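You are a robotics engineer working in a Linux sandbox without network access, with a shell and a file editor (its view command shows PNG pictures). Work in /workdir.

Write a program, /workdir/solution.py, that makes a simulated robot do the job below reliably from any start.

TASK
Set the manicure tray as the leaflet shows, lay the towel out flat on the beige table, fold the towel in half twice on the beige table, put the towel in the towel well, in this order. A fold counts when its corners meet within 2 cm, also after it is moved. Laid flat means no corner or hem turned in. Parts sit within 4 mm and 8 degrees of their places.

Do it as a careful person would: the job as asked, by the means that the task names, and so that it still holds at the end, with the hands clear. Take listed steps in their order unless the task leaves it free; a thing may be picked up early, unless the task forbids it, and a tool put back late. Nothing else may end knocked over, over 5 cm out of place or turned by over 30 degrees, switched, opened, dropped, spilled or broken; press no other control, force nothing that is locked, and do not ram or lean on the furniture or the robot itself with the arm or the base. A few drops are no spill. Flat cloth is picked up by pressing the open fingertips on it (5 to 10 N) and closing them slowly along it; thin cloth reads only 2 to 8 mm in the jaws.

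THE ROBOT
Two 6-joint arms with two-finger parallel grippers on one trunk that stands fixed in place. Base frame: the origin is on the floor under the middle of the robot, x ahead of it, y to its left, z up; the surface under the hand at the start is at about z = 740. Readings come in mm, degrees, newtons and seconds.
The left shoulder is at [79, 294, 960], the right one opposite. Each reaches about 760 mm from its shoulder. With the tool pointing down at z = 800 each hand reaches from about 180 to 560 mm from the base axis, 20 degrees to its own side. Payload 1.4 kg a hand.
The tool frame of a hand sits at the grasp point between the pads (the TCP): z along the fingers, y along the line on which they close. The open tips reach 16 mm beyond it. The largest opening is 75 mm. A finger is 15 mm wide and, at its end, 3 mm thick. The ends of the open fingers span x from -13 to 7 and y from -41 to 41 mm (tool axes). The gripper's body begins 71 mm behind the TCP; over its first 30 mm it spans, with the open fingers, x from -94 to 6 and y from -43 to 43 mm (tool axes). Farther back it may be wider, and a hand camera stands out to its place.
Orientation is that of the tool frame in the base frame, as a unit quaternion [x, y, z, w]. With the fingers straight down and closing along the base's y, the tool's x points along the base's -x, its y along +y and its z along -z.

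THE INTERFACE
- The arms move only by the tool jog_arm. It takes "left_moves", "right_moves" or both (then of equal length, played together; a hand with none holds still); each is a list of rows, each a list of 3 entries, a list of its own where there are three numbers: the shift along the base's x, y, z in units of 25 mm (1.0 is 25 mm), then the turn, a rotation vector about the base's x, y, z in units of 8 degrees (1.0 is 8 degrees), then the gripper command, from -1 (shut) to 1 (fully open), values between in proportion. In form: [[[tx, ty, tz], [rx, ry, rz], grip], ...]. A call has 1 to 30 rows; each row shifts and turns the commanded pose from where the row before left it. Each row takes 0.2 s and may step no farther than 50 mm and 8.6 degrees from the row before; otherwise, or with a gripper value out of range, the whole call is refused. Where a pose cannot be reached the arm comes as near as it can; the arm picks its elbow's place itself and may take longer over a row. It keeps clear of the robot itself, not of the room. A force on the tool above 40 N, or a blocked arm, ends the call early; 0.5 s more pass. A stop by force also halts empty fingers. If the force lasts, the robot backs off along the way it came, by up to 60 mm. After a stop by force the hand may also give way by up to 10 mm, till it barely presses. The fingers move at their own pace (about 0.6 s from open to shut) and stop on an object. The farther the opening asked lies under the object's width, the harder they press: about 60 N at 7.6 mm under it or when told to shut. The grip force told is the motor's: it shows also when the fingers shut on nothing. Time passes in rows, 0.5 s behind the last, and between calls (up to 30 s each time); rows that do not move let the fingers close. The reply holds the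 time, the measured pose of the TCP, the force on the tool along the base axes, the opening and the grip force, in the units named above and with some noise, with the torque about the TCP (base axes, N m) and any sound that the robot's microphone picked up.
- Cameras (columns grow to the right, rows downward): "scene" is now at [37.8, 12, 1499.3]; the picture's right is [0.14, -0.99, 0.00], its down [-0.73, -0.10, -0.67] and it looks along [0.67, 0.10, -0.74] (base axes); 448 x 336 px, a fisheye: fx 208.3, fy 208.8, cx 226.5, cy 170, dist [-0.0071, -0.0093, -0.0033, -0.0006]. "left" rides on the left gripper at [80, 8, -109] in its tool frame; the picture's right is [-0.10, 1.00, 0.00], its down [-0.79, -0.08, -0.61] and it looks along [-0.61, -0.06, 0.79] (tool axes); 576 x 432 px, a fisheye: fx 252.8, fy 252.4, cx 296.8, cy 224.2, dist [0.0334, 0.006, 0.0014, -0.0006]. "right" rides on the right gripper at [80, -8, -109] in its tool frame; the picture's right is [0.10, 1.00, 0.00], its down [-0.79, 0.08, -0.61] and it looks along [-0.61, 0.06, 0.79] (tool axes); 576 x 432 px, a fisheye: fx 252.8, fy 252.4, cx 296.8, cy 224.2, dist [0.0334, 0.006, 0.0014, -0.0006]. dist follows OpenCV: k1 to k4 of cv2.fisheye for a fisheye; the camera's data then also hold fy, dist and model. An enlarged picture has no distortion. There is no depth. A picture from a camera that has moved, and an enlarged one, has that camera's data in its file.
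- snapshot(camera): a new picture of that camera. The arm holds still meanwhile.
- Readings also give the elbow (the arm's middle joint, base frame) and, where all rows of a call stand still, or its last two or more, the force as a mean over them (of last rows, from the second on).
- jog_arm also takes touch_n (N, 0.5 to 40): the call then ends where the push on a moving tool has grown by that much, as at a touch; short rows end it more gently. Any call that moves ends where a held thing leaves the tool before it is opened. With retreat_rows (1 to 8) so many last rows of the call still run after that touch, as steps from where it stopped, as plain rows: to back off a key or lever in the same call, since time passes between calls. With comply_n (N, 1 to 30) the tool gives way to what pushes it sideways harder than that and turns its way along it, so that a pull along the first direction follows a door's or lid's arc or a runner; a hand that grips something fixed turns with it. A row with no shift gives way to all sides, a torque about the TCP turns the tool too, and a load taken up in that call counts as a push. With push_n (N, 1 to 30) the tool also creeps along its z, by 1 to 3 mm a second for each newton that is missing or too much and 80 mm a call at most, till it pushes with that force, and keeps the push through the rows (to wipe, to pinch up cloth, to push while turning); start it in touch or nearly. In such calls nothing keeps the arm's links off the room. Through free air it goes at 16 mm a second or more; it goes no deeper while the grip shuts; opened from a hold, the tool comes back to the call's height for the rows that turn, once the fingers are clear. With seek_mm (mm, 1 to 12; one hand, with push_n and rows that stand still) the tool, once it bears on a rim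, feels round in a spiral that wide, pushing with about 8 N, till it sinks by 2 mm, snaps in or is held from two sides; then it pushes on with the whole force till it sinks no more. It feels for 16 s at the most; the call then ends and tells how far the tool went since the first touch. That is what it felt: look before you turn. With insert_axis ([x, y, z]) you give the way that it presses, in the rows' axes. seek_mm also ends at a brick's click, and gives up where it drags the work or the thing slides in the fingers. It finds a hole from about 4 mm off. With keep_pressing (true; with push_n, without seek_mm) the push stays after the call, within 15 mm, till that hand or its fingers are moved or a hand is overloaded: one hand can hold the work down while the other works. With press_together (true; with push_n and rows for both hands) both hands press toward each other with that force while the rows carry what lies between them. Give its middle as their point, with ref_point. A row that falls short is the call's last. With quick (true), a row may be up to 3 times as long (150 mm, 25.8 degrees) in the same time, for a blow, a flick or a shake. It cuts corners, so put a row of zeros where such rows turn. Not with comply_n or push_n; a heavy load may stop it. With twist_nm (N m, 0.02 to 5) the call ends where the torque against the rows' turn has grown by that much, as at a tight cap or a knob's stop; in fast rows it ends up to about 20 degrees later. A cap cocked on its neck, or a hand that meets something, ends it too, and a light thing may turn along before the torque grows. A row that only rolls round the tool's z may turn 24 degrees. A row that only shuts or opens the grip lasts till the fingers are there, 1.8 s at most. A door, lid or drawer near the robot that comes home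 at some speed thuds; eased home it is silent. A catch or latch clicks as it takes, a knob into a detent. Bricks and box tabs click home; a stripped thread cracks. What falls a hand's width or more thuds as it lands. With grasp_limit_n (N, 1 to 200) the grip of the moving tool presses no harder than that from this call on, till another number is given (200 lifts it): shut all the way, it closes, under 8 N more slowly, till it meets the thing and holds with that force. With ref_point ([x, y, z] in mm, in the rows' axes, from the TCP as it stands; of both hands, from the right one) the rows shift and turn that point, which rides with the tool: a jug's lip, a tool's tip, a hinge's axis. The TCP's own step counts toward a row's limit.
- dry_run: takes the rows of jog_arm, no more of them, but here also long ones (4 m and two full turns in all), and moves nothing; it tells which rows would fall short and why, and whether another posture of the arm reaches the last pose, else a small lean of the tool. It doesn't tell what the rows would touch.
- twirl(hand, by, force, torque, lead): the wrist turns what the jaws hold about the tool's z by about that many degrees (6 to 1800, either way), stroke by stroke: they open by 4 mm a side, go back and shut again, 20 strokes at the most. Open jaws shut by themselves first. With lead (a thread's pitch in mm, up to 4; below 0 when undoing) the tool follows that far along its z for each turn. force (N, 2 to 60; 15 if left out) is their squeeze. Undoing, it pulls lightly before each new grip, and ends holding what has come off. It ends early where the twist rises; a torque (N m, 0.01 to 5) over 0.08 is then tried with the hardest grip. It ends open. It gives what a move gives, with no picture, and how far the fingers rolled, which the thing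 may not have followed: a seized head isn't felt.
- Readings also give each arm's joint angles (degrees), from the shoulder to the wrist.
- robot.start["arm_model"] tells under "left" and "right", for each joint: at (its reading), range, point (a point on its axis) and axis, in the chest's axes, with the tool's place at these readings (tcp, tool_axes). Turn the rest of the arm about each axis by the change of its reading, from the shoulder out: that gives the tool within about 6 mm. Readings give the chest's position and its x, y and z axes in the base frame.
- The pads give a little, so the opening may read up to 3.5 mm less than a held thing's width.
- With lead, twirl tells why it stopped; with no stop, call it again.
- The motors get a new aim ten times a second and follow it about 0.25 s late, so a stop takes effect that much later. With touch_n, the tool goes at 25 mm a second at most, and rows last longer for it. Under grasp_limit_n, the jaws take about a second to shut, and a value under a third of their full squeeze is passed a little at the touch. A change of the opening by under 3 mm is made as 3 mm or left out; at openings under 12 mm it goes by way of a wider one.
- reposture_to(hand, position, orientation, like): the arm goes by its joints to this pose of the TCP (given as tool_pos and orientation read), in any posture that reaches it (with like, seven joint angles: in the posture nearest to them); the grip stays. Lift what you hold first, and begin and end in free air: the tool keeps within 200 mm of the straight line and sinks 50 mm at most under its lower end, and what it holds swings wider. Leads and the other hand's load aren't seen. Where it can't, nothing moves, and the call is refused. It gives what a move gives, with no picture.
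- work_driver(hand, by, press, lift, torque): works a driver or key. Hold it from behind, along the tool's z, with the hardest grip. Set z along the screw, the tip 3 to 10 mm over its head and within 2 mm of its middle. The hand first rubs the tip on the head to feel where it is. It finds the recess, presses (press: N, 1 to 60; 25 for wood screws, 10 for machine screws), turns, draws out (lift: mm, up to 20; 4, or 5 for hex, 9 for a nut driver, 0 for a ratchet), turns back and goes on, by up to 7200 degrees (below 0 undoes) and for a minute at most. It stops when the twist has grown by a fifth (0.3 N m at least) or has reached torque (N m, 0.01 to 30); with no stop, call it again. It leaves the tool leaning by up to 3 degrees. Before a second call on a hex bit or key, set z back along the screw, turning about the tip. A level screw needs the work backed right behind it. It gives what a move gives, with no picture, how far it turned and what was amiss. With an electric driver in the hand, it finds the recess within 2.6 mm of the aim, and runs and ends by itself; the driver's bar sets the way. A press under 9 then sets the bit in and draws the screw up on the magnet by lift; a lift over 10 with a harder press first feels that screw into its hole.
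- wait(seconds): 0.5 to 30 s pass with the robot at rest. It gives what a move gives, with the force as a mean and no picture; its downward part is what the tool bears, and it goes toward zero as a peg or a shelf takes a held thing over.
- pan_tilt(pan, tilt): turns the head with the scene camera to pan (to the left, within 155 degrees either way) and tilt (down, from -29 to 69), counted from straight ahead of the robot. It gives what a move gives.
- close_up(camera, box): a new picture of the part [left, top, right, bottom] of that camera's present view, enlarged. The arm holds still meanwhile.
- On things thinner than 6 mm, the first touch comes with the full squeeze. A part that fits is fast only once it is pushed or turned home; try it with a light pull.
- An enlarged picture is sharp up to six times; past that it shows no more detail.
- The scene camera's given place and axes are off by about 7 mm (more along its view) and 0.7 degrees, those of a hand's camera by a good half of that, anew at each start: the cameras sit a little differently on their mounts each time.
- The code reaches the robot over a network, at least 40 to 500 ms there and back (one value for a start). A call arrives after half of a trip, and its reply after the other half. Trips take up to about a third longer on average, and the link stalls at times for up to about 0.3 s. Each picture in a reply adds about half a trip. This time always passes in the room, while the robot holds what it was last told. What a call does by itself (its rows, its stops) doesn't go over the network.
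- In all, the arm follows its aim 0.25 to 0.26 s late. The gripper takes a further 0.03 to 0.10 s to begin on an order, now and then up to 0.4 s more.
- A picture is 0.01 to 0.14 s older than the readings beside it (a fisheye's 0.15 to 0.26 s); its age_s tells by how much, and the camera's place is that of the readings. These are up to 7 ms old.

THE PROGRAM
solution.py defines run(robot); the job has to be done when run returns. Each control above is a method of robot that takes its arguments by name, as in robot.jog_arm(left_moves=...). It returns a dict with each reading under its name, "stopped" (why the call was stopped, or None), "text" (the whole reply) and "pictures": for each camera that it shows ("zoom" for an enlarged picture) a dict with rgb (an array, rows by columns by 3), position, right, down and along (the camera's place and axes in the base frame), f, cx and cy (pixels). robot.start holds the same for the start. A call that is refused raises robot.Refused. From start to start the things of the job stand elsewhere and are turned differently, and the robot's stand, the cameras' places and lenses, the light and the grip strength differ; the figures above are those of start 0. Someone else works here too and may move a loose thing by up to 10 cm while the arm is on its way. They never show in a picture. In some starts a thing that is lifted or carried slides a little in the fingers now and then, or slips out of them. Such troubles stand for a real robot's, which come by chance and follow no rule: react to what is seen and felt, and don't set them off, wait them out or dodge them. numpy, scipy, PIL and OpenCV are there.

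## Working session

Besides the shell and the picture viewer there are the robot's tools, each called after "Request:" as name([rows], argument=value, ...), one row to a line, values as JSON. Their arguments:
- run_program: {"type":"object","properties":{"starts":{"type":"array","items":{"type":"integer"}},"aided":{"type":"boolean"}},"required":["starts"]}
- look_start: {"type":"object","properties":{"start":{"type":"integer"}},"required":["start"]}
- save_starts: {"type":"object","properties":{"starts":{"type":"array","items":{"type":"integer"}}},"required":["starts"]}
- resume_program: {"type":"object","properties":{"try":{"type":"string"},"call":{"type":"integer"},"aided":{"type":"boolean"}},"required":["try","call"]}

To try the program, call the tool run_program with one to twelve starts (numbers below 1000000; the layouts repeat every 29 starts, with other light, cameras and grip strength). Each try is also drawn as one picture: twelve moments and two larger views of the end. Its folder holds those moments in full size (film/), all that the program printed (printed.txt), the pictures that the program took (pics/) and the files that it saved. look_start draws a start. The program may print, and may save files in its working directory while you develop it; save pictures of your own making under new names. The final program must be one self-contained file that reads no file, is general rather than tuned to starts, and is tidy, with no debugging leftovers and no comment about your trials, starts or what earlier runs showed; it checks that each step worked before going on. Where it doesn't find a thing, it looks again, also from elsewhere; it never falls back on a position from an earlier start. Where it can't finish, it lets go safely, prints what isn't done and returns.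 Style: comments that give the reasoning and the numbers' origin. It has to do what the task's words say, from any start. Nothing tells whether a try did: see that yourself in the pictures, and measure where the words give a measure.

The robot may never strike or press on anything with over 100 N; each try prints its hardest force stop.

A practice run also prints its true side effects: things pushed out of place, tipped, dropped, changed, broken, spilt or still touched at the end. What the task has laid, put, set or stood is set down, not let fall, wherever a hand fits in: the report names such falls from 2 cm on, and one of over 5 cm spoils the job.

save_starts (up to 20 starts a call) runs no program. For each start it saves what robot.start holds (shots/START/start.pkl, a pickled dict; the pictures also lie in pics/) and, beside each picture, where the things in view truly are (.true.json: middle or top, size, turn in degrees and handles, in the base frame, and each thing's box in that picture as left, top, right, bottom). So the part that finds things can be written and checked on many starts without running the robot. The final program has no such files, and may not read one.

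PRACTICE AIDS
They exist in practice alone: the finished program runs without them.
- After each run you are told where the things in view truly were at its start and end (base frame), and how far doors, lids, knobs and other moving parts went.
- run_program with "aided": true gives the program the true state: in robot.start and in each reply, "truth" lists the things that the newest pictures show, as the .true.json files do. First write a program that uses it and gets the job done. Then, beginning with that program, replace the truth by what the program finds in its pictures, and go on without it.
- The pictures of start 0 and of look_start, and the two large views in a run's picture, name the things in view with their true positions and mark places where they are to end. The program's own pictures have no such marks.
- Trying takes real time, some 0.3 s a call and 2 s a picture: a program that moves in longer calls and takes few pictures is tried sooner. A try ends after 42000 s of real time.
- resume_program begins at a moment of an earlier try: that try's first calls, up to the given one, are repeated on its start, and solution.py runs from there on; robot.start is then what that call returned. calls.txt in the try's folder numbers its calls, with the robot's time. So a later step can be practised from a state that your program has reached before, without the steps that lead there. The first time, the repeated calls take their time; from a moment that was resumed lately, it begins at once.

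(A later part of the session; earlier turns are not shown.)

```bash
cd /workdir && wc -l src/*.py && cat src/n_towel.py
```

```text
   124 src/a_geom.py
    49 src/b_cam.py
    61 src/c_edges.py
   128 src/d_tray.py
   287 src/e_arm.py
   214 src/f_room.py
   249 src/g_rig.py
   218 src/h_part.py
   192 src/i_find.py
   534 src/j_set.py
   255 src/m_cloth.py
   407 src/n_towel.py
   127 src/o_fold.py
  2845 total


TOWEL_LONG, TOWEL_SHORT = 332.0, 260.0
DEPTH, INSET = 40.0, 15.0                       # a corner is pinned this far behind its hem and from its side
HANG = TOWEL_LONG - DEPTH
# Let go from this height, a pinched loop springs open; on the table it would stay as a wave or roll under.
DROP = 34.0
LEFT_SHOULDER, RIGHT_SHOULDER = np.array([60.0, 300.0]), np.array([60.0, -300.0])


class Outline:
    """The towel's outline on the table, in mm, with its pointed places."""

    def __init__(self, points):
        self.points = points                    # 1 mm apart, anticlockwise
        self.area = abs(cv2.contourArea(points.astype(np.float32)))
        self.middle = points.mean(0)

    def angles(self, span):
        """The inner angle at each point between the points span mm before and after it."""
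        back, on = np.roll(self.points, span, 0) - self.points, np.roll(self.points, -span, 0) - self.points
        return np.degrees(np.arctan2(on[:, 0] * back[:, 1] - on[:, 1] * back[:, 0], (on * back).sum(1))) % 360

    def tips(self):
        sharp = self.angles(6) + self.angles(10) + self.angles(18)
        least = sharp == ndimage.minimum_filter1d(sharp, 41, mode="wrap")
        return [Tip(self, k) for k in np.nonzero(least & (self.angles(10) < 140))[0]]

    def end(self, way):
        """The tip that lies farthest that way; a sharp one may lie 30 mm short of a blunt one."""
        return max(self.tips() + [Tip(self, (self.points @ way).argmax())], key=lambda tip: tip.xy @ way + 30 * (tip.angle < 110))

    def nearest(self, xy):
        return np.linalg.norm(self.points - xy, axis=1).argmin()

    def edge_hold(self, k):
        """A hold on a straight side, where one layer lies or two."""
        inward = left_of(unit(self.points[(k + 25) % len(self.points)] - self.points[k - 25]))
        return self.points[k] + DEPTH * inward, inward, DEPTH + 14, 1.5, 20

    def stretch(self, first, last):
        """The points from one index on to another."""
        return self.points[np.arange(first, first + (last - first) % len(self.points) + 1) % len(self.points)]

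    def bow(self, first, last):
        """How far the outline from one tip on to another strays from the straight line."""
        return np.abs((self.stretch(first.index, last.index) - first.xy) @ left_of(unit(last.xy - first.xy))).max()

    def rectangle(self):
        """Middle, the axis nearest to the base's x, and the sizes along and across it."""
        middle, sizes, turn = cv2.minAreaRect(self.points.astype(np.float32))
        swap = abs(wrap(turn, 180)) > 45
        return np.array(middle), rz(wrap(turn, 90))[:2, 0], np.array(sizes[::-1] if swap else sizes)

    def sides(self):
        """Like rectangle, but with the left and right sides as they run in the near half: the tube at a crease stands
        15 mm high, and so seems to jut out."""
        middle, ahead, (length, _) = self.rectangle()
        u, v = ((self.points - middle) @ np.c_[ahead, left_of(ahead)]).T
        left, right = (np.median(v[(np.abs(u + length / 4 - 8) < length / 4 - 8) & (v * side > 40)]) for side in (1, -1))
        return middle + (left + right) / 2 * left_of(ahead), ahead, np.array([length, left - right])


class Tip:
    """A pointed place on an outline. It is crisp if two straight hems meet there squarely."""

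    def __init__(self, outline, index):
        self.index, self.xy = index, outline.points[index]
        before, after = outline.stretch(index - 45, index - 8), outline.stretch(index + 8, index + 45)
        self.inward = unit(unit(before[20] - self.xy) + unit(after[-21] - self.xy))
        if self.inward @ left_of(after[0] - before[-1]) < 0:
            self.inward = -self.inward
        self.hems = ways = unit(before[:10].mean(0) - before[-10:].mean(0)), unit(after[-10:].mean(0) - after[:10].mean(0))
        self.angle = math.degrees(math.acos(np.clip(ways[0] @ ways[1], -1, 1)))
        blunt = max(abs((self.xy - side.mean(0)) @ left_of(way)) for side, way in zip((before, after), ways))
        self.crisp = bool(abs(self.angle - 90) < 17 and blunt < 5)

    def holds(self):
        """Holds that close across the tip, where it is wider than the open jaws."""
        return [(mm, self.xy + mm * self.inward, left_of(self.inward), 46.0, 0, 90) for mm in (32, 50)]


class Hem:
    """Two corners, in the outline's order, by which the hands can hang the towel up, and the ways to hold each.

    A hold is (inset from the end, place, inward, opening, layers, give). The best ones sweep one layer up from
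    the hem of a corner that lies square; the others close on a point near the tip, from any side."""

    def __init__(self, first, last):
        self.length = np.linalg.norm(last.xy - first.xy)
        along = (last.xy - first.xy) / self.length
        self.inward, self.ends = left_of(along), []
        for tip, way, (own_way, own_inward) in ((first, along, first.hems[::-1]), (last, -along, last.hems)):
            square = [(mm, tip.xy + DEPTH * own_inward + mm * own_way, own_inward, DEPTH + 14, 1, 30) for mm in (INSET, 30, 48)]
            self.ends.append(square * int(tip.crisp and own_way @ way > 0.85)
                             + [(0.7 * hold[0], hold[1], self.inward, *hold[3:]) for hold in tip.holds()])
        # The right hand takes the end that is nearer to it.
        self.sense = 1 if np.linalg.norm(first.xy - RIGHT_SHOULDER) > np.linalg.norm(last.xy - RIGHT_SHOULDER) else -1
        self.ends = self.ends[::-self.sense]
        self.holds = self.across = self.beside = None


def whole_hems(outline):
    """The short hems that show from corner to corner, the nearest first. A wavy one is up to 28 mm shorter."""
    tips = [tip for tip in outline.tips() if tip.crisp]
    hems = [Hem(a, b) for a in tips for b in tips if -28 < np.linalg.norm(a.xy - b.xy) - TOWEL_SHORT < 22
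            and outline.bow(a, b) < 22 and a.hems[1] @ unit(b.xy - a.xy) > 0.85 and b.hems[0] @ unit(a.xy - b.xy) > 0.85]
    return sorted(hems, key=lambda hem: -hem.inward[0])


class Site:
    """A place for the flat towel: its near right corner, and the ways along and across it."""

    def __init__(self, origin, ahead):
        self.origin, self.ahead, self.left = np.array(origin), np.array(ahead), left_of(ahead)

    def at(self, along, across):
        return self.origin + along * self.ahead + across * self.left

    def reach(self, radius):
        """How far along the right hem the right hand gets, within this radius of its shoulder."""
        d = self.at(0, INSET) - RIGHT_SHOULDER
        return math.sqrt(max(radius ** 2 - (d @ self.left) ** 2, 0.0)) - d @ self.ahead


def sites(rig, length):
    """Sites between the tray and the wall with their costs, the best first.

    They are turned so that the right hand reaches along all of one: it gets 740 mm from its
    shoulder in the air, and 650 mm on the table."""
    x, y, turn = combinations(np.arange(230, 365, 10.0), np.arange(0, 340, 8.0), np.arange(-20, 11, 5.0))
    axes, origin = rz(turn), np.c_[x, y, np.full(len(x), CLOTH_Z)]

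    def place(along, across):
        return origin + along * axes[..., 0] + across * axes[..., 1]

    border = np.array([place(u, 0) for u in range(0, length + 1, 30)] + [place(u, v) for u in (0, length) for v in range(0, 261, 52)])
    things = np.min([solid.distance(border) for name, solid in rig.room.solids.items() if name != "wall"], (0, 1))
    front, wall = border[..., 0].min(0) - rig.front, rig.side - border[..., 1].max(0)
    short = [(740 - np.linalg.norm(place(length, INSET)[:, :2] - RIGHT_SHOULDER, axis=1), 1.0), (things - 30, 0.4), (front - 28, 0.5),
             (630 - np.linalg.norm(place(DEPTH, INSET)[:, :2] - RIGHT_SHOULDER, axis=1), 2.0), (wall - 50, np.where(x < rig.front + 215, 1.0, 0.3)),
             (things - 10, 20.0), (front - 12, 5.0), (wall - 10, 5.0), (x - 245, 0.3), (-turn, 0.5 * (length > TOWEL_LONG))]
    cost = 0.3 * np.abs(turn) + 0.05 * x + 0.01 * y - sum(weight * np.minimum(room, 0) for room, weight in short)
    return [(cost[k], Site(origin[k, :2], axes[k, :2, 0])) for k in np.argsort(cost)[:200]]


class Towel:
    def __init__(self, rig):
        self.rig, self.hands = rig, ClothHands(rig)
        self.left, self.right = rig.arms["left"], rig.arms["right"]
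        self.site = self.choose_site()
        self.patch = self.plan = None

    def choose_site(self):
        """A site at which both hands can take the near corners, even if these land 15 mm off."""
        best = np.inf, None
        for cost, site in sites(self.rig, 360):
            for arm, across in ((self.right, INSET), (self.left, TOWEL_SHORT - INSET)):
                for along, off in ((DEPTH - 15, -8), (DEPTH + 15, 15)):
                    ways = cost < best[0] and self.hands.pinches(arm, site.at(along, across + off), site.ahead, DEPTH + 14, 1, 30)
                    cost += 0.1 * ways[0].cost if ways else 40
            best = min(best, (cost, site), key=lambda choice: choice[0])
        return best[1]

    @staticmethod
    def purple(rgb, table):
        c = log_colour(rgb) - table
        return np.minimum(c[..., 2] - c[..., 1], 3 * (c[..., 0] - c[..., 1]) + 0.3)

    def look(self, z=CLOTH_Z - 1):
        self.rig.rest_both()
        return self.see(z)

    def rough_plan(self):
        return Plan(self.rig.overview(), (100, -700), (950, 640), CLOTH_Z, 4.0)

    def see(self, z=CLOTH_Z - 1):
        rig, plan = self.rig, self.rough_plan()
        self.patch = self.purple(plan.rgb, rig.table_colour()) > 0.25
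        rough = self.outline(plan, rig.table_colour()).points
        low, high = rough.min(0) - 25, rough.max(0) + 25
        view = rig.close_view(np.array([[x, y, CLOTH_Z] for x in (low[0], high[0]) for y in (low[1], high[1])]), 0)
        self.plan = Plan(view, low, high, z, 0.7)
        return self.outline(self.plan, rig.table_colour())

    def still_there(self):
        """Raises if over 15 square cm of purple now show more than 16 mm from where it was seen."""
        now = self.purple(self.rough_plan().rgb, self.rig.table_colour()) > 0.4
        if (ndimage.binary_opening(now, iterations=2) & ~ndimage.binary_dilation(self.patch, iterations=4)).sum() > 95:
            raise Trouble("the towel has been moved")

    def outline(self, plan, table):
        """The outline of the largest purple patch, drawn half way between its colour and the table's."""
        score = cv2.GaussianBlur(self.purple(plan.rgb, table) * plan.seen, (0, 0), 0.8)
        level = 0.5 * np.median(score[score > 0.3]) if (score > 0.3).any() else 1.0
        rings = cv2.findContours((score > level).astype(np.uint8), cv2.RETR_EXTERNAL, cv2.CHAIN_APPROX_NONE)[0]
        ring = max(rings, key=cv2.contourArea, default=None)
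        if ring is None or cv2.contourArea(ring) * plan.mm ** 2 < 2000:
            raise Trouble("the towel is not in view")
        ring = ring[:, 0] if cv2.contourArea(ring, oriented=True) > 0 else ring[::-1, 0]
        ring = ndimage.gaussian_filter1d(plan.to_mm(ring), 1.2, axis=0, mode="wrap")
        along = np.r_[0, np.cumsum(np.linalg.norm(np.diff(np.vstack([ring, ring[:1]]), axis=0), axis=1))]
        return Outline(np.array([np.interp(np.arange(0, along[-1]), along[:-1], c, period=along[-1]) for c in ring.T]).T)

    def is_flat(self, outline):
        sizes = np.sort(outline.rectangle()[2])
        return (sum(tip.crisp for tip in outline.tips()) == 4 and outline.area > 0.92 * sizes.prod()
                and outline.area > 0.955 * TOWEL_LONG * TOWEL_SHORT)

    def plan_hem(self, hem, site=None):
        """Picks a hold for each hand such that both fit at once; tells whether there is such a pair."""
        site, hands = site or self.site, self.hands
        goals = [(site.at(150, across), hem.sense * site.ahead) for across in (INSET, TOWEL_SHORT - INSET)]
        best = np.inf
        for right_inset, *right in hem.ends[0]:
            # The best pinch at each pitch: the steeper ones leave the left hand more room.
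            for pinch in list({way.pitch: way for way in hands.pinches(self.right, *right, goals[0])[::-1]}.values())[::-1]:
                joints = [self.right.inverse(*pose) for pose in (pinch.hover(), pinch.pose(10.0))]
                centres, radii = arm_shapes(self.right, joints, pinch.opening)
                shapes = [(centres[:, k], radii + 3) for k in (0, 1)]
                for left_inset, *left in hem.ends[1]:
                    # Each mm of cloth that hangs beyond a hand counts like one of crowding.
                    cost = pinch.cost + 2 * (right_inset + left_inset) + 60 * ((not right[3]) + (not left[3]))
                    ways = hands.pinches(self.left, *left, goals[1], shapes) if cost + 8 < best else []
                    if ways and cost + ways[0].cost < best:
                        best, hem.beside = cost + ways[0].cost, shapes
                        hem.holds = {self.right: (*right, goals[0]), self.left: (*left, goals[1])}
                        hem.across = {self.right: right_inset, self.left: TOWEL_SHORT + 4 - left_inset}
        return best < np.inf

    def take_hem(self, hem):
        self.hands.take(self.left, *hem.holds[self.left], hem.beside, self.still_there)
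        self.hands.take(self.right, *hem.holds[self.right], check=self.still_there)
        self.hands.carry({arm: [self.hands.holding(arm) + 60 * UP] for arm in hem.holds}, 22)

    def carry_hem(self, hem, way, step, level=0, still=2, site=None):
        """Both hands take the held hem through points given as (along the site, height)."""
        site = site or self.site
        ways = {arm: np.array([at(site.at(along, hem.across[arm]), TABLE_Z + height)
                               for along, height in way]) for arm in (self.right, self.left)}
        # High up, the left hand has to pass the window sill.
        high = (ways[self.left][:, 2] > 900) & (ways[self.left][:, 0] < self.rig.front + 290)
        ways[self.left][high, 1] = np.minimum(ways[self.left][high, 1], self.rig.side - 66)
        self.hands.carry(ways, step, {arm: hem.sense * site.ahead for arm in ways}, level, still)

    def lay_down(self, hem, hang):
        """Lays what hangs from both hands toward the robot, dragging it a little to smooth it."""
        far = min(hang + 95, self.site.reach(738))
        self.carry_hem(hem, [(far / 2, HANG + 55), (far, hang + 40)], 24, still=4)
        self.carry_hem(hem, [(far - 5, hang + 10), (far - 150, hang - 55), (DEPTH + 60, 70), (DEPTH + 2, DROP)], 16, 1)
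        self.hands.settle()
        self.hands.let_go({self.right: -self.site.ahead, self.left: -self.site.ahead})

    def lay_flat(self, hem):
        self.take_hem(hem)
        self.lay_down(hem, HANG)

    def lay_diagonal(self, hem):
        """Hangs the towel from two opposite corners and lays it down: then its short hems are its outer sides."""
        self.take_hem(hem)
        near, far = (self.hands.holding(arm)[:2] for arm in (self.right, self.left))
        # Drawn nearly taut, the diagonal lets go of its pleats, and the other corners drop out of them.
        span = math.hypot(TOWEL_LONG, TOWEL_SHORT) - 20 - (hem.across[self.right] + TOWEL_SHORT + 4 - hem.across[self.left]) / 0.7
        self.hands.carry({self.right: [at(near, TABLE_Z + 300)], self.left: [at(near + span * unit(far - near), TABLE_Z + 300)]}, 20, still=4)
        hem.across = {self.right: 25.0, self.left: np.clip(self.rig.side - 60 - self.site.at(0, 0)[1], 245, 300)}
        self.lay_down(hem, 225.0)

    def turn_over(self, hem):
        """Hangs the towel from a short hem and lays it away from the robot: the free hem comes to lie near.

        The way falls slowly at first, so that the free hem trails and is not overrun."""
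        self.take_hem(hem)
        self.carry_hem(hem, [(40, HANG + 60), (-20, HANG + 60)], 24, still=4)
        far, end = min(HANG + 20, self.site.reach(730)), min(HANG + 20, self.site.reach(675))
        self.carry_hem(hem, [(-10, HANG + 25), (180, HANG - 50), (far, max(60, HANG + 60 - far)), (end, 16)], 16, 1)
        self.hands.let_go({self.right: self.site.ahead, self.left: self.site.ahead}, 40.0)

    def pull(self, hold, way, turn):
        """The left hand drags the towel along the table by one hold, and turns with it."""
        arm, inward = self.left, rz(turn)[:2, :2] @ hold[1]
        self.hands.take(arm, *hold, check=self.still_there)
        start = self.hands.holding(arm)[:2]
        self.hands.carry({arm: [at(start + 15 * unit(way), TABLE_Z + 22), at(start + way, TABLE_Z + DROP)]}, 14, {arm: inward}, 1)
        self.hands.let_go({arm: -inward * (hold[3] > 0)})

    def crowding(self, points, room, front):
        """By how many mm these points (any number of sets) lack so much room to things, and to the table's front."""
        rig, raised = self.rig, np.concatenate([points, np.full_like(points[..., :1], CLOTH_Z)], -1)
        things = np.min([solid.distance(raised) for solid in rig.room.solids.values()], 0)
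        return np.maximum(np.maximum(room - things, rig.front + front - points[..., 0]), 0).max(-1)

    def out_of_reach(self, ends):
        """Roughly by how many mm two hands fail to get at these pairs of points."""
        ends = np.stack([ends, ends[..., ::-1, :]])
        right, left = ends[..., 0, :], ends[..., 1, :]
        lacks = [np.linalg.norm(right - RIGHT_SHOULDER, axis=-1) - 590, np.linalg.norm(left - LEFT_SHOULDER, axis=-1) - 560,
                 255 - np.linalg.norm(left - LEFT_SHOULDER, axis=-1), 285 - ends[..., 0].min(-1),
                 2 * (np.abs(wrap(direction(left - right) - 65)) - 45)]
        return (np.maximum(lacks, 0).sum(0) + 2.5 * self.crowding(ends, 60, 55)).min(0)

    def plan_shift(self, outline, hem):
        """The pull that brings the hem best within reach of both hands, or None.

        The towel slides as one sheet, and the point that trails is its centre of percussion."""
        ends = np.array([end[0][1] for end in hem.ends])
        gyration = np.mean(np.sum((outline.points - outline.middle) ** 2, 1)) / 2
        holds = [hold[1:] for end in hem.ends for hold in end[:2]]
        holds += [outline.edge_hold(k) for k in np.nonzero(outline.angles(45) > 160)[0][::35]]
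        holds = [(hold, outline.middle - r * gyration / (r @ r)) for hold in holds for r in [hold[0] - outline.middle]]
        askew, length = combinations(np.arange(-60, 61, 10.0), np.arange(30, 201, 15.0))
        best = self.out_of_reach(ends) + 0.5 * self.crowding(outline.points[::20], 15, 15) - 5, None
        for hold, trailing in holds:
            lever = hold[0] - trailing
            ways = length[:, None] * (rz(askew)[:, :2, :2] @ unit(lever))
            turns = askew - 2 * np.degrees(np.arctan(np.tan(np.radians(askew / 2)) * np.exp(-length / np.linalg.norm(lever))))
            moved = (hold[0] + ways)[:, None] + (np.vstack([ends, hold[0], outline.points[::20]]) - hold[0]) @ rz(-turns)[:, :2, :2]
            cost = (self.out_of_reach(moved[:, :2]) + self.crowding(moved[:, 2:3], 60, 45) + 0.5 * self.crowding(moved[:, 3:], 15, 15)
                    + np.maximum(np.linalg.norm(moved[:, 2] - LEFT_SHOULDER, axis=1) - 600, 0) + 0.06 * length + 0.1 * np.abs(askew))
            k = cost.argmin()
            ways_in = cost[k] < best[0] and self.hands.pinches(self.left, *hold)
            if ways_in and cost[k] + 0.1 * ways_in[0].cost < best[0]:
                best = cost[k] + 0.1 * ways_in[0].cost, (hold, ways[k], turns[k])
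        return best[1]

    def shift(self, *pull):
        self.pull(*pull)

    def smooth(self, outline):
        """Drags a towel that is nearly flat by one short hem: waves and rolled hems behind it run out.

        It goes away from the robot if it lies near, else back to the site."""
        middle, ahead, (length, _) = outline.rectangle()
        short = self.site.at(length / 2 + 20, TOWEL_SHORT / 2) - middle
        way = short if short @ ahead < -45 else ahead * np.clip(2 * (TOWEL_LONG - length) + 60, 70, 130)
        self.pull(outline.edge_hold(outline.nearest(middle + ahead * np.sign(way @ ahead) * length / 2)), way, 0.0)

    def draw_out(self, hold):
        """Hangs the towel from one point and lays it toward the robot. What hung lowest, and now trails, is a corner."""
        arm, site = self.left, self.site
        self.hands.take(arm, *hold, check=self.still_there)
        start, far = self.hands.holding(arm), site.at(min(400, 690 - site.origin[0]), 150)
        self.hands.carry({arm: [start + 60 * UP, at(0.7 * start[:2] + 0.3 * far, TABLE_Z + 340), at(far, TABLE_Z + 420)]}, 26, still=4)
        self.hands.carry({arm: [at(site.at(75, 60), TABLE_Z + 90), at(site.at(40, 45), TABLE_Z + 22)]}, 20)
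        self.hands.let_go({arm: -site.ahead}, 40.0, 12.0)

    def draw_corner(self, hold):
        """The same by a corner, so that the opposite corner trails."""
        self.draw_out(hold)

    def next_step(self, outline, done, folded):
        """What the towel's outline allows next, and with what; done are the steps so far, None for a failed one.

        A pinch takes all the layers under it, so only tips are pinched, and each step bares those for the next:
        any tip, a corner, two opposite corners, the corners of a short hem, and those of the other short hem."""
        last, ahead = done[-1] if done else None, self.site.ahead
        length, width = outline.rectangle()[2]
        if (outline.area > 0.8 * TOWEL_LONG * TOWEL_SHORT and length > width and not self.is_flat(outline)
                and (last == self.lay_flat or done[-2:] == [self.lay_flat, self.smooth])):
            return self.smooth, (outline,)
        hems = whole_hems(outline) * (done[-2:] != [None] * 2 and not folded)
        for hem in hems:
            if self.plan_hem(hem):
                if hem.sense > 0 and all(hold[3] for hold in hem.holds.values()) and done[-2:] != [self.lay_flat] * 2:
                    return self.lay_flat, (hem,)
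                if done[-3:] != [self.turn_over] * 3:
                    return self.turn_over, (hem,)
        pull = hems and outline.area > 0.5 * TOWEL_LONG * TOWEL_SHORT and done[-3:] != [self.shift] * 3 and self.plan_shift(outline, hems[0])
        if pull:
            return self.shift, pull
        if last == self.lay_diagonal:
            near = outline.end(-ahead - self.site.left)
            for far in outline.tips():
                if 205 < np.linalg.norm(far.xy - near.xy) < 290 and (far.xy - near.xy) @ ahead > 150 and outline.bow(near, far) < 35:
                    hem = Hem(near, far)
                    if self.plan_hem(hem):
                        return self.turn_over, (hem,)
        if last == self.draw_corner:
            hem = Hem(outline.end(-ahead), outline.end(ahead))
            if hem.length > 240 and self.plan_hem(hem):
                return self.lay_diagonal, (hem,)
        tips = sorted(outline.tips(), key=lambda tip: -np.linalg.norm(tip.xy - outline.middle))
        corners = [outline.end(ahead)] * (last in (self.draw_out, self.draw_corner)) + [tip for tip in tips if tip.crisp] * (not folded)
        choices = [(step, hold) for step, some in ((self.draw_corner, corners), (self.draw_out, tips)) for tip in some
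                   for hold in [hold[1:] for hold in tip.holds() if self.hands.pinches(self.left, *hold[1:])][:1]]
        choices.append((self.draw_out, (outline.middle, self.site.left, 60.0, 0, 90)))
        # After each failed step the next hold is tried.
        failed = len(done) - max((k + 1 for k, step in enumerate(done) if step), default=0)
        step, hold = choices[failed % len(choices)]
        return step, (hold,)

    def put_down(self, trouble):
        """After a mishap: lowers what is still held on to the table, and lets go."""
        print("Towel:", trouble)
        for arm in list(self.hands.held):
            if arm.opening < EMPTY:
                self.hands.let_go({arm: np.zeros(2)}, 40.0)
        held = list(self.hands.held)
        if held and max(self.hands.holding(arm)[2] for arm in held) > TABLE_Z + 40:
            if len(held) == 2:
                self.hands.let_go({held.pop(held.index(self.right)): np.zeros(2)}, 40.0)
            arm, end = held[0], self.site.at(60, 90 if held[0] is self.left else 30)
            self.rig.go_rest("right" if arm is self.left else "left")
            height = self.hands.holding(arm)[2] - TABLE_Z
            far = end + self.site.ahead * min(height, 200)
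            self.hands.carry({arm: [at(far, TABLE_Z + max(height, 60)), at(end, TABLE_Z + 20)]}, 20)
        if held:
            self.hands.let_go({arm: np.zeros(2) for arm in held}, 40.0)
```

```bash
cd /workdir && cat src/m_cloth.py src/o_fold.py
```

```text
CLOTH_Z = TABLE_Z + 4.0                         # the top of one layer
LAYER = 3.0                                     # one layer's thickness under a finger


class Pinch:
    """Where the hand stands as it closes on cloth.

    On a heap (no layers given) both fingers close on xy. At a hem the inner finger
    pins the layers at xy while the outer one sweeps along the table and pushes them up."""

    def __init__(self, xy, inward, yaw, pitch, opening, layers):
        self.xy, self.inward, self.opening, self.layers = np.array(xy[:2]), inward, opening, layers
        self.yaw, self.pitch, self.R, self.edge = yaw, pitch, tool_R(yaw, pitch), np.clip(0.6 * pitch - 3, -9, 6)
        self.hold = np.array([self.edge, 0.0, 13.0])        # where the cloth leaves the fingers (tool axes)
        self.cost = self.askew = 0.0

    def pose(self, width):
        # The hand leans so that both fingers bear, till the cloth has buckled up between them.
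        width = max(width, 5.0 + 2 * LAYER * self.layers)
        turn = rot(np.cross(self.inward, UP) * math.asin(LAYER * self.layers / max(width, 0.6 * self.opening)))
        middle = at(self.xy, TABLE_Z + LAYER * max(self.layers, 1)) - turn @ self.inward * width / 2 * (self.layers > 0)
        return middle - turn @ self.R @ [self.edge, 0, TIP], turn @ self.R

    def hover(self):
        p, R = self.pose(self.opening)
        return p + 45 * UP, R

    def turned(self, inward):
        """The tool's axes once the cloth is turned, lying level, to run along inward."""
        return rz(direction(inward) - direction(self.inward) + self.askew) @ self.R

    def closing(self, inward):
        return direction(self.turned(inward)[:, 1])


class Postures:
    """Ways for an arm to hold cloth at about one point, with their costs."""

    def __init__(self, points, axes, joints, gaps, cost=None, shapes=None):
        self.points, self.axes, self.joints, self.gaps, self.cost, self.shapes = points, axes, joints, gaps, cost, shapes


class Carriage:
    """The postures in which an arm can hold cloth along a way, and the best run through them."""

    PITCH, ROLL, SPIN = combinations([-20, -10, 0, 12, 25, 38, 50, 62, 75, 90], [-40, -25, -12, 0, 12, 25, 40], range(-108, 109, 18))
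    # Where the hand has no room, the cloth may be held this far off the way.
    DODGES = np.array([[0, 0, 0], [0, 15, 8], [0, -15, 0], [0, 0, 25], [-30, 10, 0], [0, 15, 45], [-60, 15, 10], [0, 0, 75]], float)

    LEANS = np.array([ry(a) @ rx(b) for a in (-30, -20, -10, 0, 10, 20, 30) for b in (-12, 0, 12)])

    def __init__(self, room, arm, pinch, points, inward, level):
        self.layers = [Postures(points[:1], arm.pose()[1][None], arm.joints()[None], room.gaps_to_things(arm, [arm.joints()], 10.0)[0])]
        hold, wanted = pinch.hold, pinch.R if inward is None else pinch.turned(inward)
        for k, point in enumerate(points[1:], 1):
            R = np.vstack([tool_R(arm.heading(point), self.PITCH, self.ROLL) @ rz(self.SPIN), wanted @ self.LEANS])
            # Jaws that end turned against the cloth, or that slant it, leave it twisted.
            late = (k / (len(points) - 1)) ** 4
            slant, turn = np.degrees(np.arccos(np.clip(R[:, 2] @ wanted[2], -1, 1))), wrap(direction(R[..., 1]) - direction(wanted[:, 1]))
            awkward = (0, late, 1)[level] * 0.025 * slant ** 2 + (inward is not None) * late * (0.02 * turn ** 2 + 0.5 * (level > 0) * np.abs(turn))
            found = []
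            for dodge in self.DODGES:
                joints = arm.inverse(point + dodge - R @ hold, R)
                # Only postures that the arm can get to from the last point are worth testing.
                some = (arm.margin(joints) > 3) & (spatial.distance.cdist(joints, self.layers[-1].joints, "chebyshev").min(1) < 45)
                if some.any():
                    gaps, (centres, radii) = room.gaps_to_things(arm, joints[some], 10.0)
                    cost = awkward[some] + strain(arm, joints[some]) + nearness(gaps) + (0.4 + 0.6 * late) * np.linalg.norm(dodge)
                    best = np.argsort(cost)[:400]
                    found.append((np.tile(point + dodge, (len(best), 1)), R[some][best], joints[some][best], gaps[best],
                                  cost[best], centres[:, best].swapaxes(0, 1)))
                    if cost.min() < 25 + 0.7 * np.linalg.norm(dodge):
                        break
            if not found:
                raise NoWay("the cloth cannot be carried so far")
            *columns, centres = map(np.concatenate, zip(*found))
            self.layers.append(Postures(*columns, (centres.swapaxes(0, 1), radii)))
        self.keys = self.shapes = None

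    def choose(self, others=None, caution=0.0):
        """Picks tool axes that change little and keep clear of the other arm's shapes."""
        best, backs = np.zeros(1), []
        for k, (last, layer) in enumerate(zip(self.layers, self.layers[1:])):
            turn = np.arccos(np.clip((layer.axes.reshape(-1, 9) @ last.axes.reshape(-1, 9).T - 1) / 2, -1, 1))
            # The camera, 150 mm from the cloth, must not swing farther than there is room at both ends.
            swing = np.clip(150 * turn - np.clip(layer.gaps[:, None], 8, None) - np.clip(last.gaps, 8, None), 0, None)
            total = (best + 0.008 * np.degrees(turn) ** 2 + 0.05 * swing ** 2
                     + 0.002 * spatial.distance.cdist(layer.joints, last.joints, "sqeuclidean"))
            best = total.min(1) + layer.cost + (nearness(gaps_between(layer.shapes, others[k]) - caution) if others else 0)
            backs.append(total.argmin(1))
        k, self.keys, self.shapes = best.argmin(), [], []
        for layer, back in zip(self.layers[:0:-1], backs[::-1]):
            self.keys.insert(0, (layer.points[k], layer.axes[k]))
            self.shapes.insert(0, (layer.shapes[0][:, k], layer.shapes[1]))
            k = back[k]
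        self.keys.insert(0, (self.layers[0].points[0], self.layers[0].axes[0]))


class ClothHands:
    """Pinching, carrying and letting go of cloth with one hand or both."""

    def __init__(self, rig):
        self.rig, self.room = rig, rig.room
        self.held = {}                          # the pinch of each arm that holds cloth
        self.ends = {}

    def pinches(self, arm, xy, inward, opening, layers=0, give=40, end=None, beside=()):
        """The ways to pinch at xy, closing within give degrees of inward, the best first.

        With end, (place, inward), the wrist must also have room to turn the cloth that way;
        beside are the shapes of the other arm where that is to come."""
        found = []
        for off, sense, pitch in zip(*combinations(range(-give, give + 1, 10), (-90, 90), (-30, -20, -10, 0, 10, 20, 30, 38, 44, 49))):
            way = rz(off) @ at(inward, 0)
            pinch = Pinch(xy, way, direction(way) + sense, pitch, opening, layers)
            pinch.askew, pinch.cost = off, 16 * (off / max(give, 1)) ** 2 + 0.012 * pitch ** 2 * (1.5 if pitch < 0 else 1)
            if end:
                pinch.cost += min(0.1 * max(abs(wrap(pinch.closing(end[1]) - 90 - arm.heading(end[0]))) - 95, 0) ** 2, 120)
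            found.append(pinch)
        costs = np.array([pinch.cost for pinch in found])
        for width, poses in ((opening, [p.hover() for p in found]), (opening, [p.pose(opening) for p in found]),
                             (10.0, [p.pose(10.0) for p in found])):
            joints = arm.inverse(*map(np.array, zip(*poses)))
            costs[arm.margin(joints) < 2] = np.inf
            some = costs < 300
            if some.any():
                gaps, shapes = self.room.gaps_to_things(arm, joints[some], width)
                for other in [self.room.other_arm(arm), *beside]:
                    gaps = np.minimum(gaps, gaps_between(shapes, other))
                costs[some] += (nearness(gaps) + strain(arm, joints[some])) / 3
        for pinch, cost in zip(found, costs):
            pinch.cost = cost
        return [found[k] for k in np.argsort(costs) if costs[k] < 300]

    def take(self, arm, xy, inward, opening, layers=0, give=40, end=None, beside=(), check=None):
        """Pinches the cloth; jaws that stay empty try again, wider and deeper.

        A heap looks longer than it is by its height's shadow, so there they try nearer to the head."""
        for more in (0.0, 7.0, 14.0):
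            ways = self.pinches(arm, xy + more * (inward if layers else -3 * unit(xy)), inward, min(opening + more, 75.0), layers, give, end, beside)
            for pinch in ways[:2] + ways[3::4][:4]:
                try:
                    down = [arm.inverse(*pinch.pose(mm)) for mm in (pinch.opening, 10.0)]
                    self.room.travel(arm, arm.inverse(*pinch.hover()), pinch.opening, then=down)
                    break
                except NoWay:
                    continue
            else:
                raise Trouble("the %s hand cannot get at the cloth" % arm.hand)
            if check and not more:
                check()
            self.held[arm] = pinch
            if self.pinch(arm, pinch) > EMPTY + 0.5:
                return pinch
            self.let_go({arm: np.zeros(2)}, 30.0)
        raise Trouble("the %s hand got no cloth" % arm.hand)

    def pinch(self, arm, pinch):
        """Presses the open tips on the cloth and closes them slowly; returns what the jaws read."""
        p, R = pinch.pose(pinch.opening)
        arm.through([(p + 12 * UP, R)], step=12.0)
        arm.settle(p + 12 * UP, R, mm=1.5, tries=2)
        way = arm.commands(arm.solve(line([arm.pose(), (p, R)], 4.0)))
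        push = arm.pressing([0, 0, -max(6.0, 3.5 + pinch.layers)])
        widths = list(np.arange(pinch.opening - 4, 4, -4.0)) + [0.0] * 3
        closing = arm.commands(arm.solve([pinch.pose(mm) for mm in widths]), arm.inverse(p, R))
        try:
            drive({arm: (way + [way[-1] + push * k for k in (0.5, 1, 1)] + [q + push for q in closing],
                         [grip_for(mm) for mm in [pinch.opening] * (3 + len(way)) + widths])}, grasp_limit_n=200)
        except Trouble:
            if arm.opening >= EMPTY:
                raise
        return arm.opening

    def holding(self, arm):
        p, R = arm.pose()
        return p + R @ self.held[arm].hold

    def plan_carry(self, ways, spacing, step, inward, level):
        """True joint angles for each row, {arm: joints}, that take the cloth along its ways."""
        points = {arm: np.vstack([self.holding(arm), way]) for arm, way in ways.items()}
        length = np.max([np.linalg.norm(np.diff(p, axis=0), axis=1) for p in points.values()], 0)
        marks = np.concatenate([[0.0]] + [k + np.linspace(0, 1, int(mm / spacing) + 2)[1:] for k, mm in enumerate(length)])
        runs = {arm: Carriage(self.room, arm, self.held[arm], np.array([np.interp(marks, np.arange(len(p)), c) for c in p.T]).T,
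                              inward and inward[arm], level) for arm, p in points.items()}
        first, second = list(runs.values())[0], list(runs.values())[-1]
        if first is second:
            first.choose([self.room.other_arm(*ways)] * len(marks), self.room.caution)
        else:
            # Each arm in turn makes the best of where the other has chosen to be.
            second.choose()
            for one, other in ((first, second), (second, first)) * 2:
                one.choose(other.shapes, self.room.caution)
        keys = {arm: run.keys for arm, run in runs.items()}
        rows = np.max([[max(mm / step, deg / 6.0, 0.5) for mm, deg in map(pose_gap, way[:-1], way[1:])] for way in keys.values()], 0)
        ends = np.r_[0, np.cumsum(rows)]
        # Speed rises over the first three rows and falls over the last three, so that the cloth swings little.
        count = int(ends[-1]) + 4
        speed = np.minimum(1, np.minimum(np.arange(count) + 1, count - np.arange(count)) / 4)
        times = np.interp(np.cumsum(speed) / speed.sum() * ends[-1], ends, np.arange(len(ends)))
        poses = {arm: [between(way[k], way[k + 1], t - k) for t in times for k in [min(int(t), len(way) - 2)]] for arm, way in keys.items()}
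        return {arm: arm.solve([(p - R @ self.held[arm].hold, R) for p, R in way]) for arm, way in poses.items()}

    def carry(self, ways, step=20.0, inward=None, level=0, still=2, exact=False):
        """Takes the held cloth through points, {arm: points}, the hands in step with each other.

        With inward, {arm: direction}, the hands turn the cloth so; with level 1 it ends level, with 2 it stays so.
        With exact, nothing moves unless they can end within 18 mm and 15 degrees of what is asked."""
        for caution, spacing in ((0.0, 65.0), (10.0, 40.0), (24.0, 28.0)):
            with self.room.careful(caution):
                joints = self.plan_carry(ways, spacing, step, inward, level)
            gaps = [self.room.gaps_to_things(arm, [arm.joints()] + way, 10.0)[0] for arm, way in joints.items()]
            if all(g.min() > min(g[0], 6.0) - 5 for g in gaps) and allowed(joints):
                break
        else:
            raise NoWay("no clear way to carry the cloth")
        for arm, way in joints.items() if exact else ():
            (p, R), pinch = arm.forward(way[-1]), self.held[arm]
            if np.linalg.norm(p + R @ pinch.hold - ways[arm][-1]) > 18 or abs(wrap(direction(R[:, 1]) - pinch.closing(inward[arm]))) > 15:
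                raise NoWay("the hand cannot bring the cloth there")
        commands = {arm: arm.commands(way) for arm, way in joints.items()}
        self.ends = {arm: arm.forward(way[-1]) for arm, way in joints.items()}
        drive({arm: (way + way[-1:] * still, [arm.grip] * (len(way) + still)) for arm, way in commands.items()})
        if min(arm.opening for arm in ways) < EMPTY:
            raise Trouble("the cloth slipped out")

    def settle(self):
        """Makes up for what the hands have fallen short of the end of their last way."""
        for arm, pose in self.ends.items():
            arm.settle(*pose, mm=1.5, tries=2)

    def let_go(self, ways, opening=50.0, wipe=0.0):
        """Opens with the inner finger at rest, then wipes the hem outward and rises; {arm: outward}."""
        plans = {}
        for arm, outward in ways.items():
            p, R = arm.pose()
            out = at(outward, 0)
            spread = (opening - arm.opening) / 2 * abs(R[:, 1] @ out)
            offsets = [out * spread * t for t in (0.2, 0.5, 0.8, 1, 1)] + [out * (spread + wipe * t) + 8 * UP for t in (0, 0.33, 0.66, 1)]
            offsets += [offsets[-1] + mm * UP for mm in (10, 25, 45)]
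            joints = [arm.joints()]
            least = min(self.room.gaps(arm, joints, opening)[0] - 1, 12.0)
            for d in offsets:
                # Where a thing or a joint's limit is in the way, the hand only rises.
                here = arm.forward(joints[-1])[0]
                for q in (arm.inverse(p + d, R), arm.inverse(at(here, p[2] + d[2]), R), joints[-1]):
                    if arm.margin(q) > 0 and self.room.gaps(arm, [q], opening)[0] > least:
                        break
                joints.append(q)
            widths = arm.opening + (opening - arm.opening) * np.minimum(1, np.arange(1, len(joints)) / 3.5)
            plans[arm] = arm.commands(joints[1:]), [grip_for(mm) for mm in widths]
            self.held.pop(arm, None)
        drive(plans)


# Outlines (length and width) between which the corners of a fold can meet within 2 cm. True
# folds measure 172 by 268 and 180 by 140, with the layers' thickness and the tubes at the creases.
FOLDED = {1: ((160, 255), (186, 286)), 2: ((160, 122), (198, 158))}
INNER_SHIFT, EDGE_DEPTH = 10.0, 44.0


class Folding:
    """Folds the flat towel twice and puts it in the well.

    Each flap is let go a little above the layer under it: there the pinched loop springs
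    open freely, while on the cloth it would stay as a wave or drag that layer along."""

    def __init__(self, towel):
        self.towel, self.rig, self.hands, self.arm = towel, towel.rig, towel.hands, towel.left
        R, p = tray_pose(self.rig.tray)
        self.well, self.to_holes = (p + R @ at(WELL_CENTRE, 0))[:2], R[:2, 1]
        self.side, self.site = self.choose_site()

    def edge_hold(self, side, middle, ahead, length, width):
        """Where the second fold takes the left edge (side 1) or the right one: both layers, near its middle."""
        outward = side * left_of(ahead)
        return middle + (70 - length / 2) * ahead + (width / 2 - EDGE_DEPTH) * outward, -outward, EDGE_DEPTH + 14, 2, 10

    def choose_site(self):
        """The side at which the second fold starts, and a site with room for that even if the towel lands 12 mm off."""
        best = np.inf, 1, self.towel.site
        for cost, site in sites(self.rig, 210):
            for side in (1, -1):
                total = cost + 0.5 * max(290 - site.origin[0], 0)
                for off in (12, 0):
                    ways = total < best[0] and self.hands.pinches(self.arm, *self.edge_hold(side, site.at(100, 130 + side * off), site.ahead, 172, 266))
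                    total += 0.12 * ways[0].cost if ways else 50 if off else np.inf
                best = min(best, (total, side, site), key=lambda choice: choice[0])
        return best[1:]

    def is_folded(self, outline, times):
        sizes, (low, high) = outline.rectangle()[2], FOLDED[times]
        return (sizes > low).all() and (sizes < high).all() and outline.area > 0.86 * sizes.prod()

    def beyond_well(self, outline):
        """By how many mm the outline passes the well's rim."""
        return (np.abs((outline.points - self.well) @ np.c_[left_of(self.to_holes), self.to_holes]) - WELL_HALF).max()

    def first_fold(self, hem):
        """Hangs the towel from its near hem, lays its lower half down, and brings the held hem back to the free one."""
        towel, site = self.towel, self.site
        towel.take_hem(hem)
        towel.carry_hem(hem, [(40, HANG + 45), (-10, HANG + 45)], 24, still=4, site=site)
        # The way goes a little too far at first, so that the free hem is drawn out flat.
        towel.carry_hem(hem, [(0, HANG + 10), (120, HANG - 45), (225, 122), (205, 132)], 14, 1, site=site)
        # The left upper arm may hide the free hem's left corner, so the hem is followed from the right one.
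        outline = towel.see()
        corner = outline.end(-site.ahead - site.left)
        side = outline.stretch(corner.index - 220, corner.index - 15)
        across = unit(side[:60].mean(0) - side[-60:].mean(0))
        if not corner.crisp or np.ptp(side @ left_of(across)) > 9 or across @ site.left < 0.95:
            towel.lay_down(hem, HANG)
            raise Trouble("the free hem has not come down flat")
        # In the second fold the inner layer needs 20 mm less cloth, so it is laid toward the side that stays.
        origin = side.mean(0) + ((corner.xy - side.mean(0)) @ across - 2 - self.side * INNER_SHIFT - 4) * across
        landed = Site(origin, -left_of(across))
        towel.carry_hem(hem, [(166, 130), (104, 86), (DEPTH - 6, DROP)], 10, 1, site=landed)
        self.hands.settle()
        self.hands.let_go({arm: -landed.ahead for arm in hem.holds})

    def second_fold(self, outline):
        """Takes both layers at a side edge, near their corners, and lays them over on the other edge."""
        middle, ahead, (length, width) = outline.sides()
        hold = self.edge_hold(self.side, middle, ahead, length, width)
        outward, reach = -hold[1], width / 2 - EDGE_DEPTH
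        near = hold[0] - reach * outward
        self.hands.take(self.arm, *hold, check=self.towel.still_there)
        short = 16 - 7 * self.side
        # Up and down at about 45 degrees the flap hangs slack and pulls at nothing.
        way = [(0.8 * reach, 0, 30), (0, 0, reach + 14), (short - 6 - 0.55 * reach, 0, 0.45 * reach + 30), (short - reach, 0, 44)]
        self.hands.carry({self.arm: [at(near + s * outward + k * ahead, TABLE_Z + z) for s, k, z in way]}, 10, {self.arm: -outward}, 2)
        self.hands.settle()
        self.hands.let_go({self.arm: -outward})

    def put_in_well(self, outline):
        """Carries the towel by its four hems, which keeps them in place, and draws it in over a rim so that it trails."""
        arm, hands, floor = self.arm, self.hands, TABLE_Z + TRAY_FLOOR
        middle, ahead, (length, _) = outline.rectangle()
        hold, hang, lengthwise = length / 2 - 58, length - 58, left_of(self.to_holes)
        pinch = hands.take(arm, middle - hold * ahead, ahead, 73.0, 4.7, 10, check=self.towel.still_there)
        over = middle + (0.6 * hang - hold) * ahead
        hands.carry({arm: [at(middle + (10 - hold) * ahead, TABLE_Z + 50), at(over, TABLE_Z + hang + 15), at(over, 1000)]}, 14, {arm: ahead}, 2)
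        for lead in sorted((lengthwise, -lengthwise), key=lambda way: abs(wrap(pinch.closing(-way) - 90 - arm.heading(self.well)))):
            way = [at(self.well + (hold + s) * lead, z) for s, z in
                   ((-200, 1000), (-200, floor + hang + 50), (-130, floor + 125), (-55, floor + 72), (0, floor + 36))]
            try:
                hands.carry({arm: way}, 12, {arm: -lead}, 2, exact=True)
                return hands.let_go({arm: lead})
            except NoWay:
                continue
        hands.carry({arm: [at(over, TABLE_Z + hang + 50), at(middle - (hold + 20) * ahead, TABLE_Z + 36)]}, 12, {arm: ahead}, 2)
        hands.let_go({arm: -ahead})
        raise Trouble("the hand finds no way into the well")

    def finish(self):
        """Looks, and takes the step that what it sees calls for, till the towel is in the well."""
        towel, done, folds = self.towel, [], 0
        for _ in range(26):
            if done[-1:] == [self.put_in_well]:
                beyond = self.beyond_well(towel.look(TABLE_Z + 22))
                if beyond > 12:
                    raise Trouble("the towel lies %.0f mm over the well's rim" % beyond)
                return
            outline = towel.look()
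            if folds and self.is_folded(outline, folds) and done[-3:] != [None] * 3:
                step, arguments = self.second_fold if folds == 1 else self.put_in_well, (outline,)
            else:
                step, arguments = towel.next_step(outline, done, folds > 0)
                folds = 0
                if step == towel.lay_flat and towel.is_flat(outline) and towel.plan_hem(*arguments, self.site):
                    step = self.first_fold
            try:
                towel.last = step.__name__
                step(*arguments)
                done.append(step)
                folds += step in (self.first_fold, self.second_fold)
            except Trouble as trouble:
                done.append(None)
                towel.put_down(trouble)
        raise Trouble("the towel would not lie flat and fold")
```

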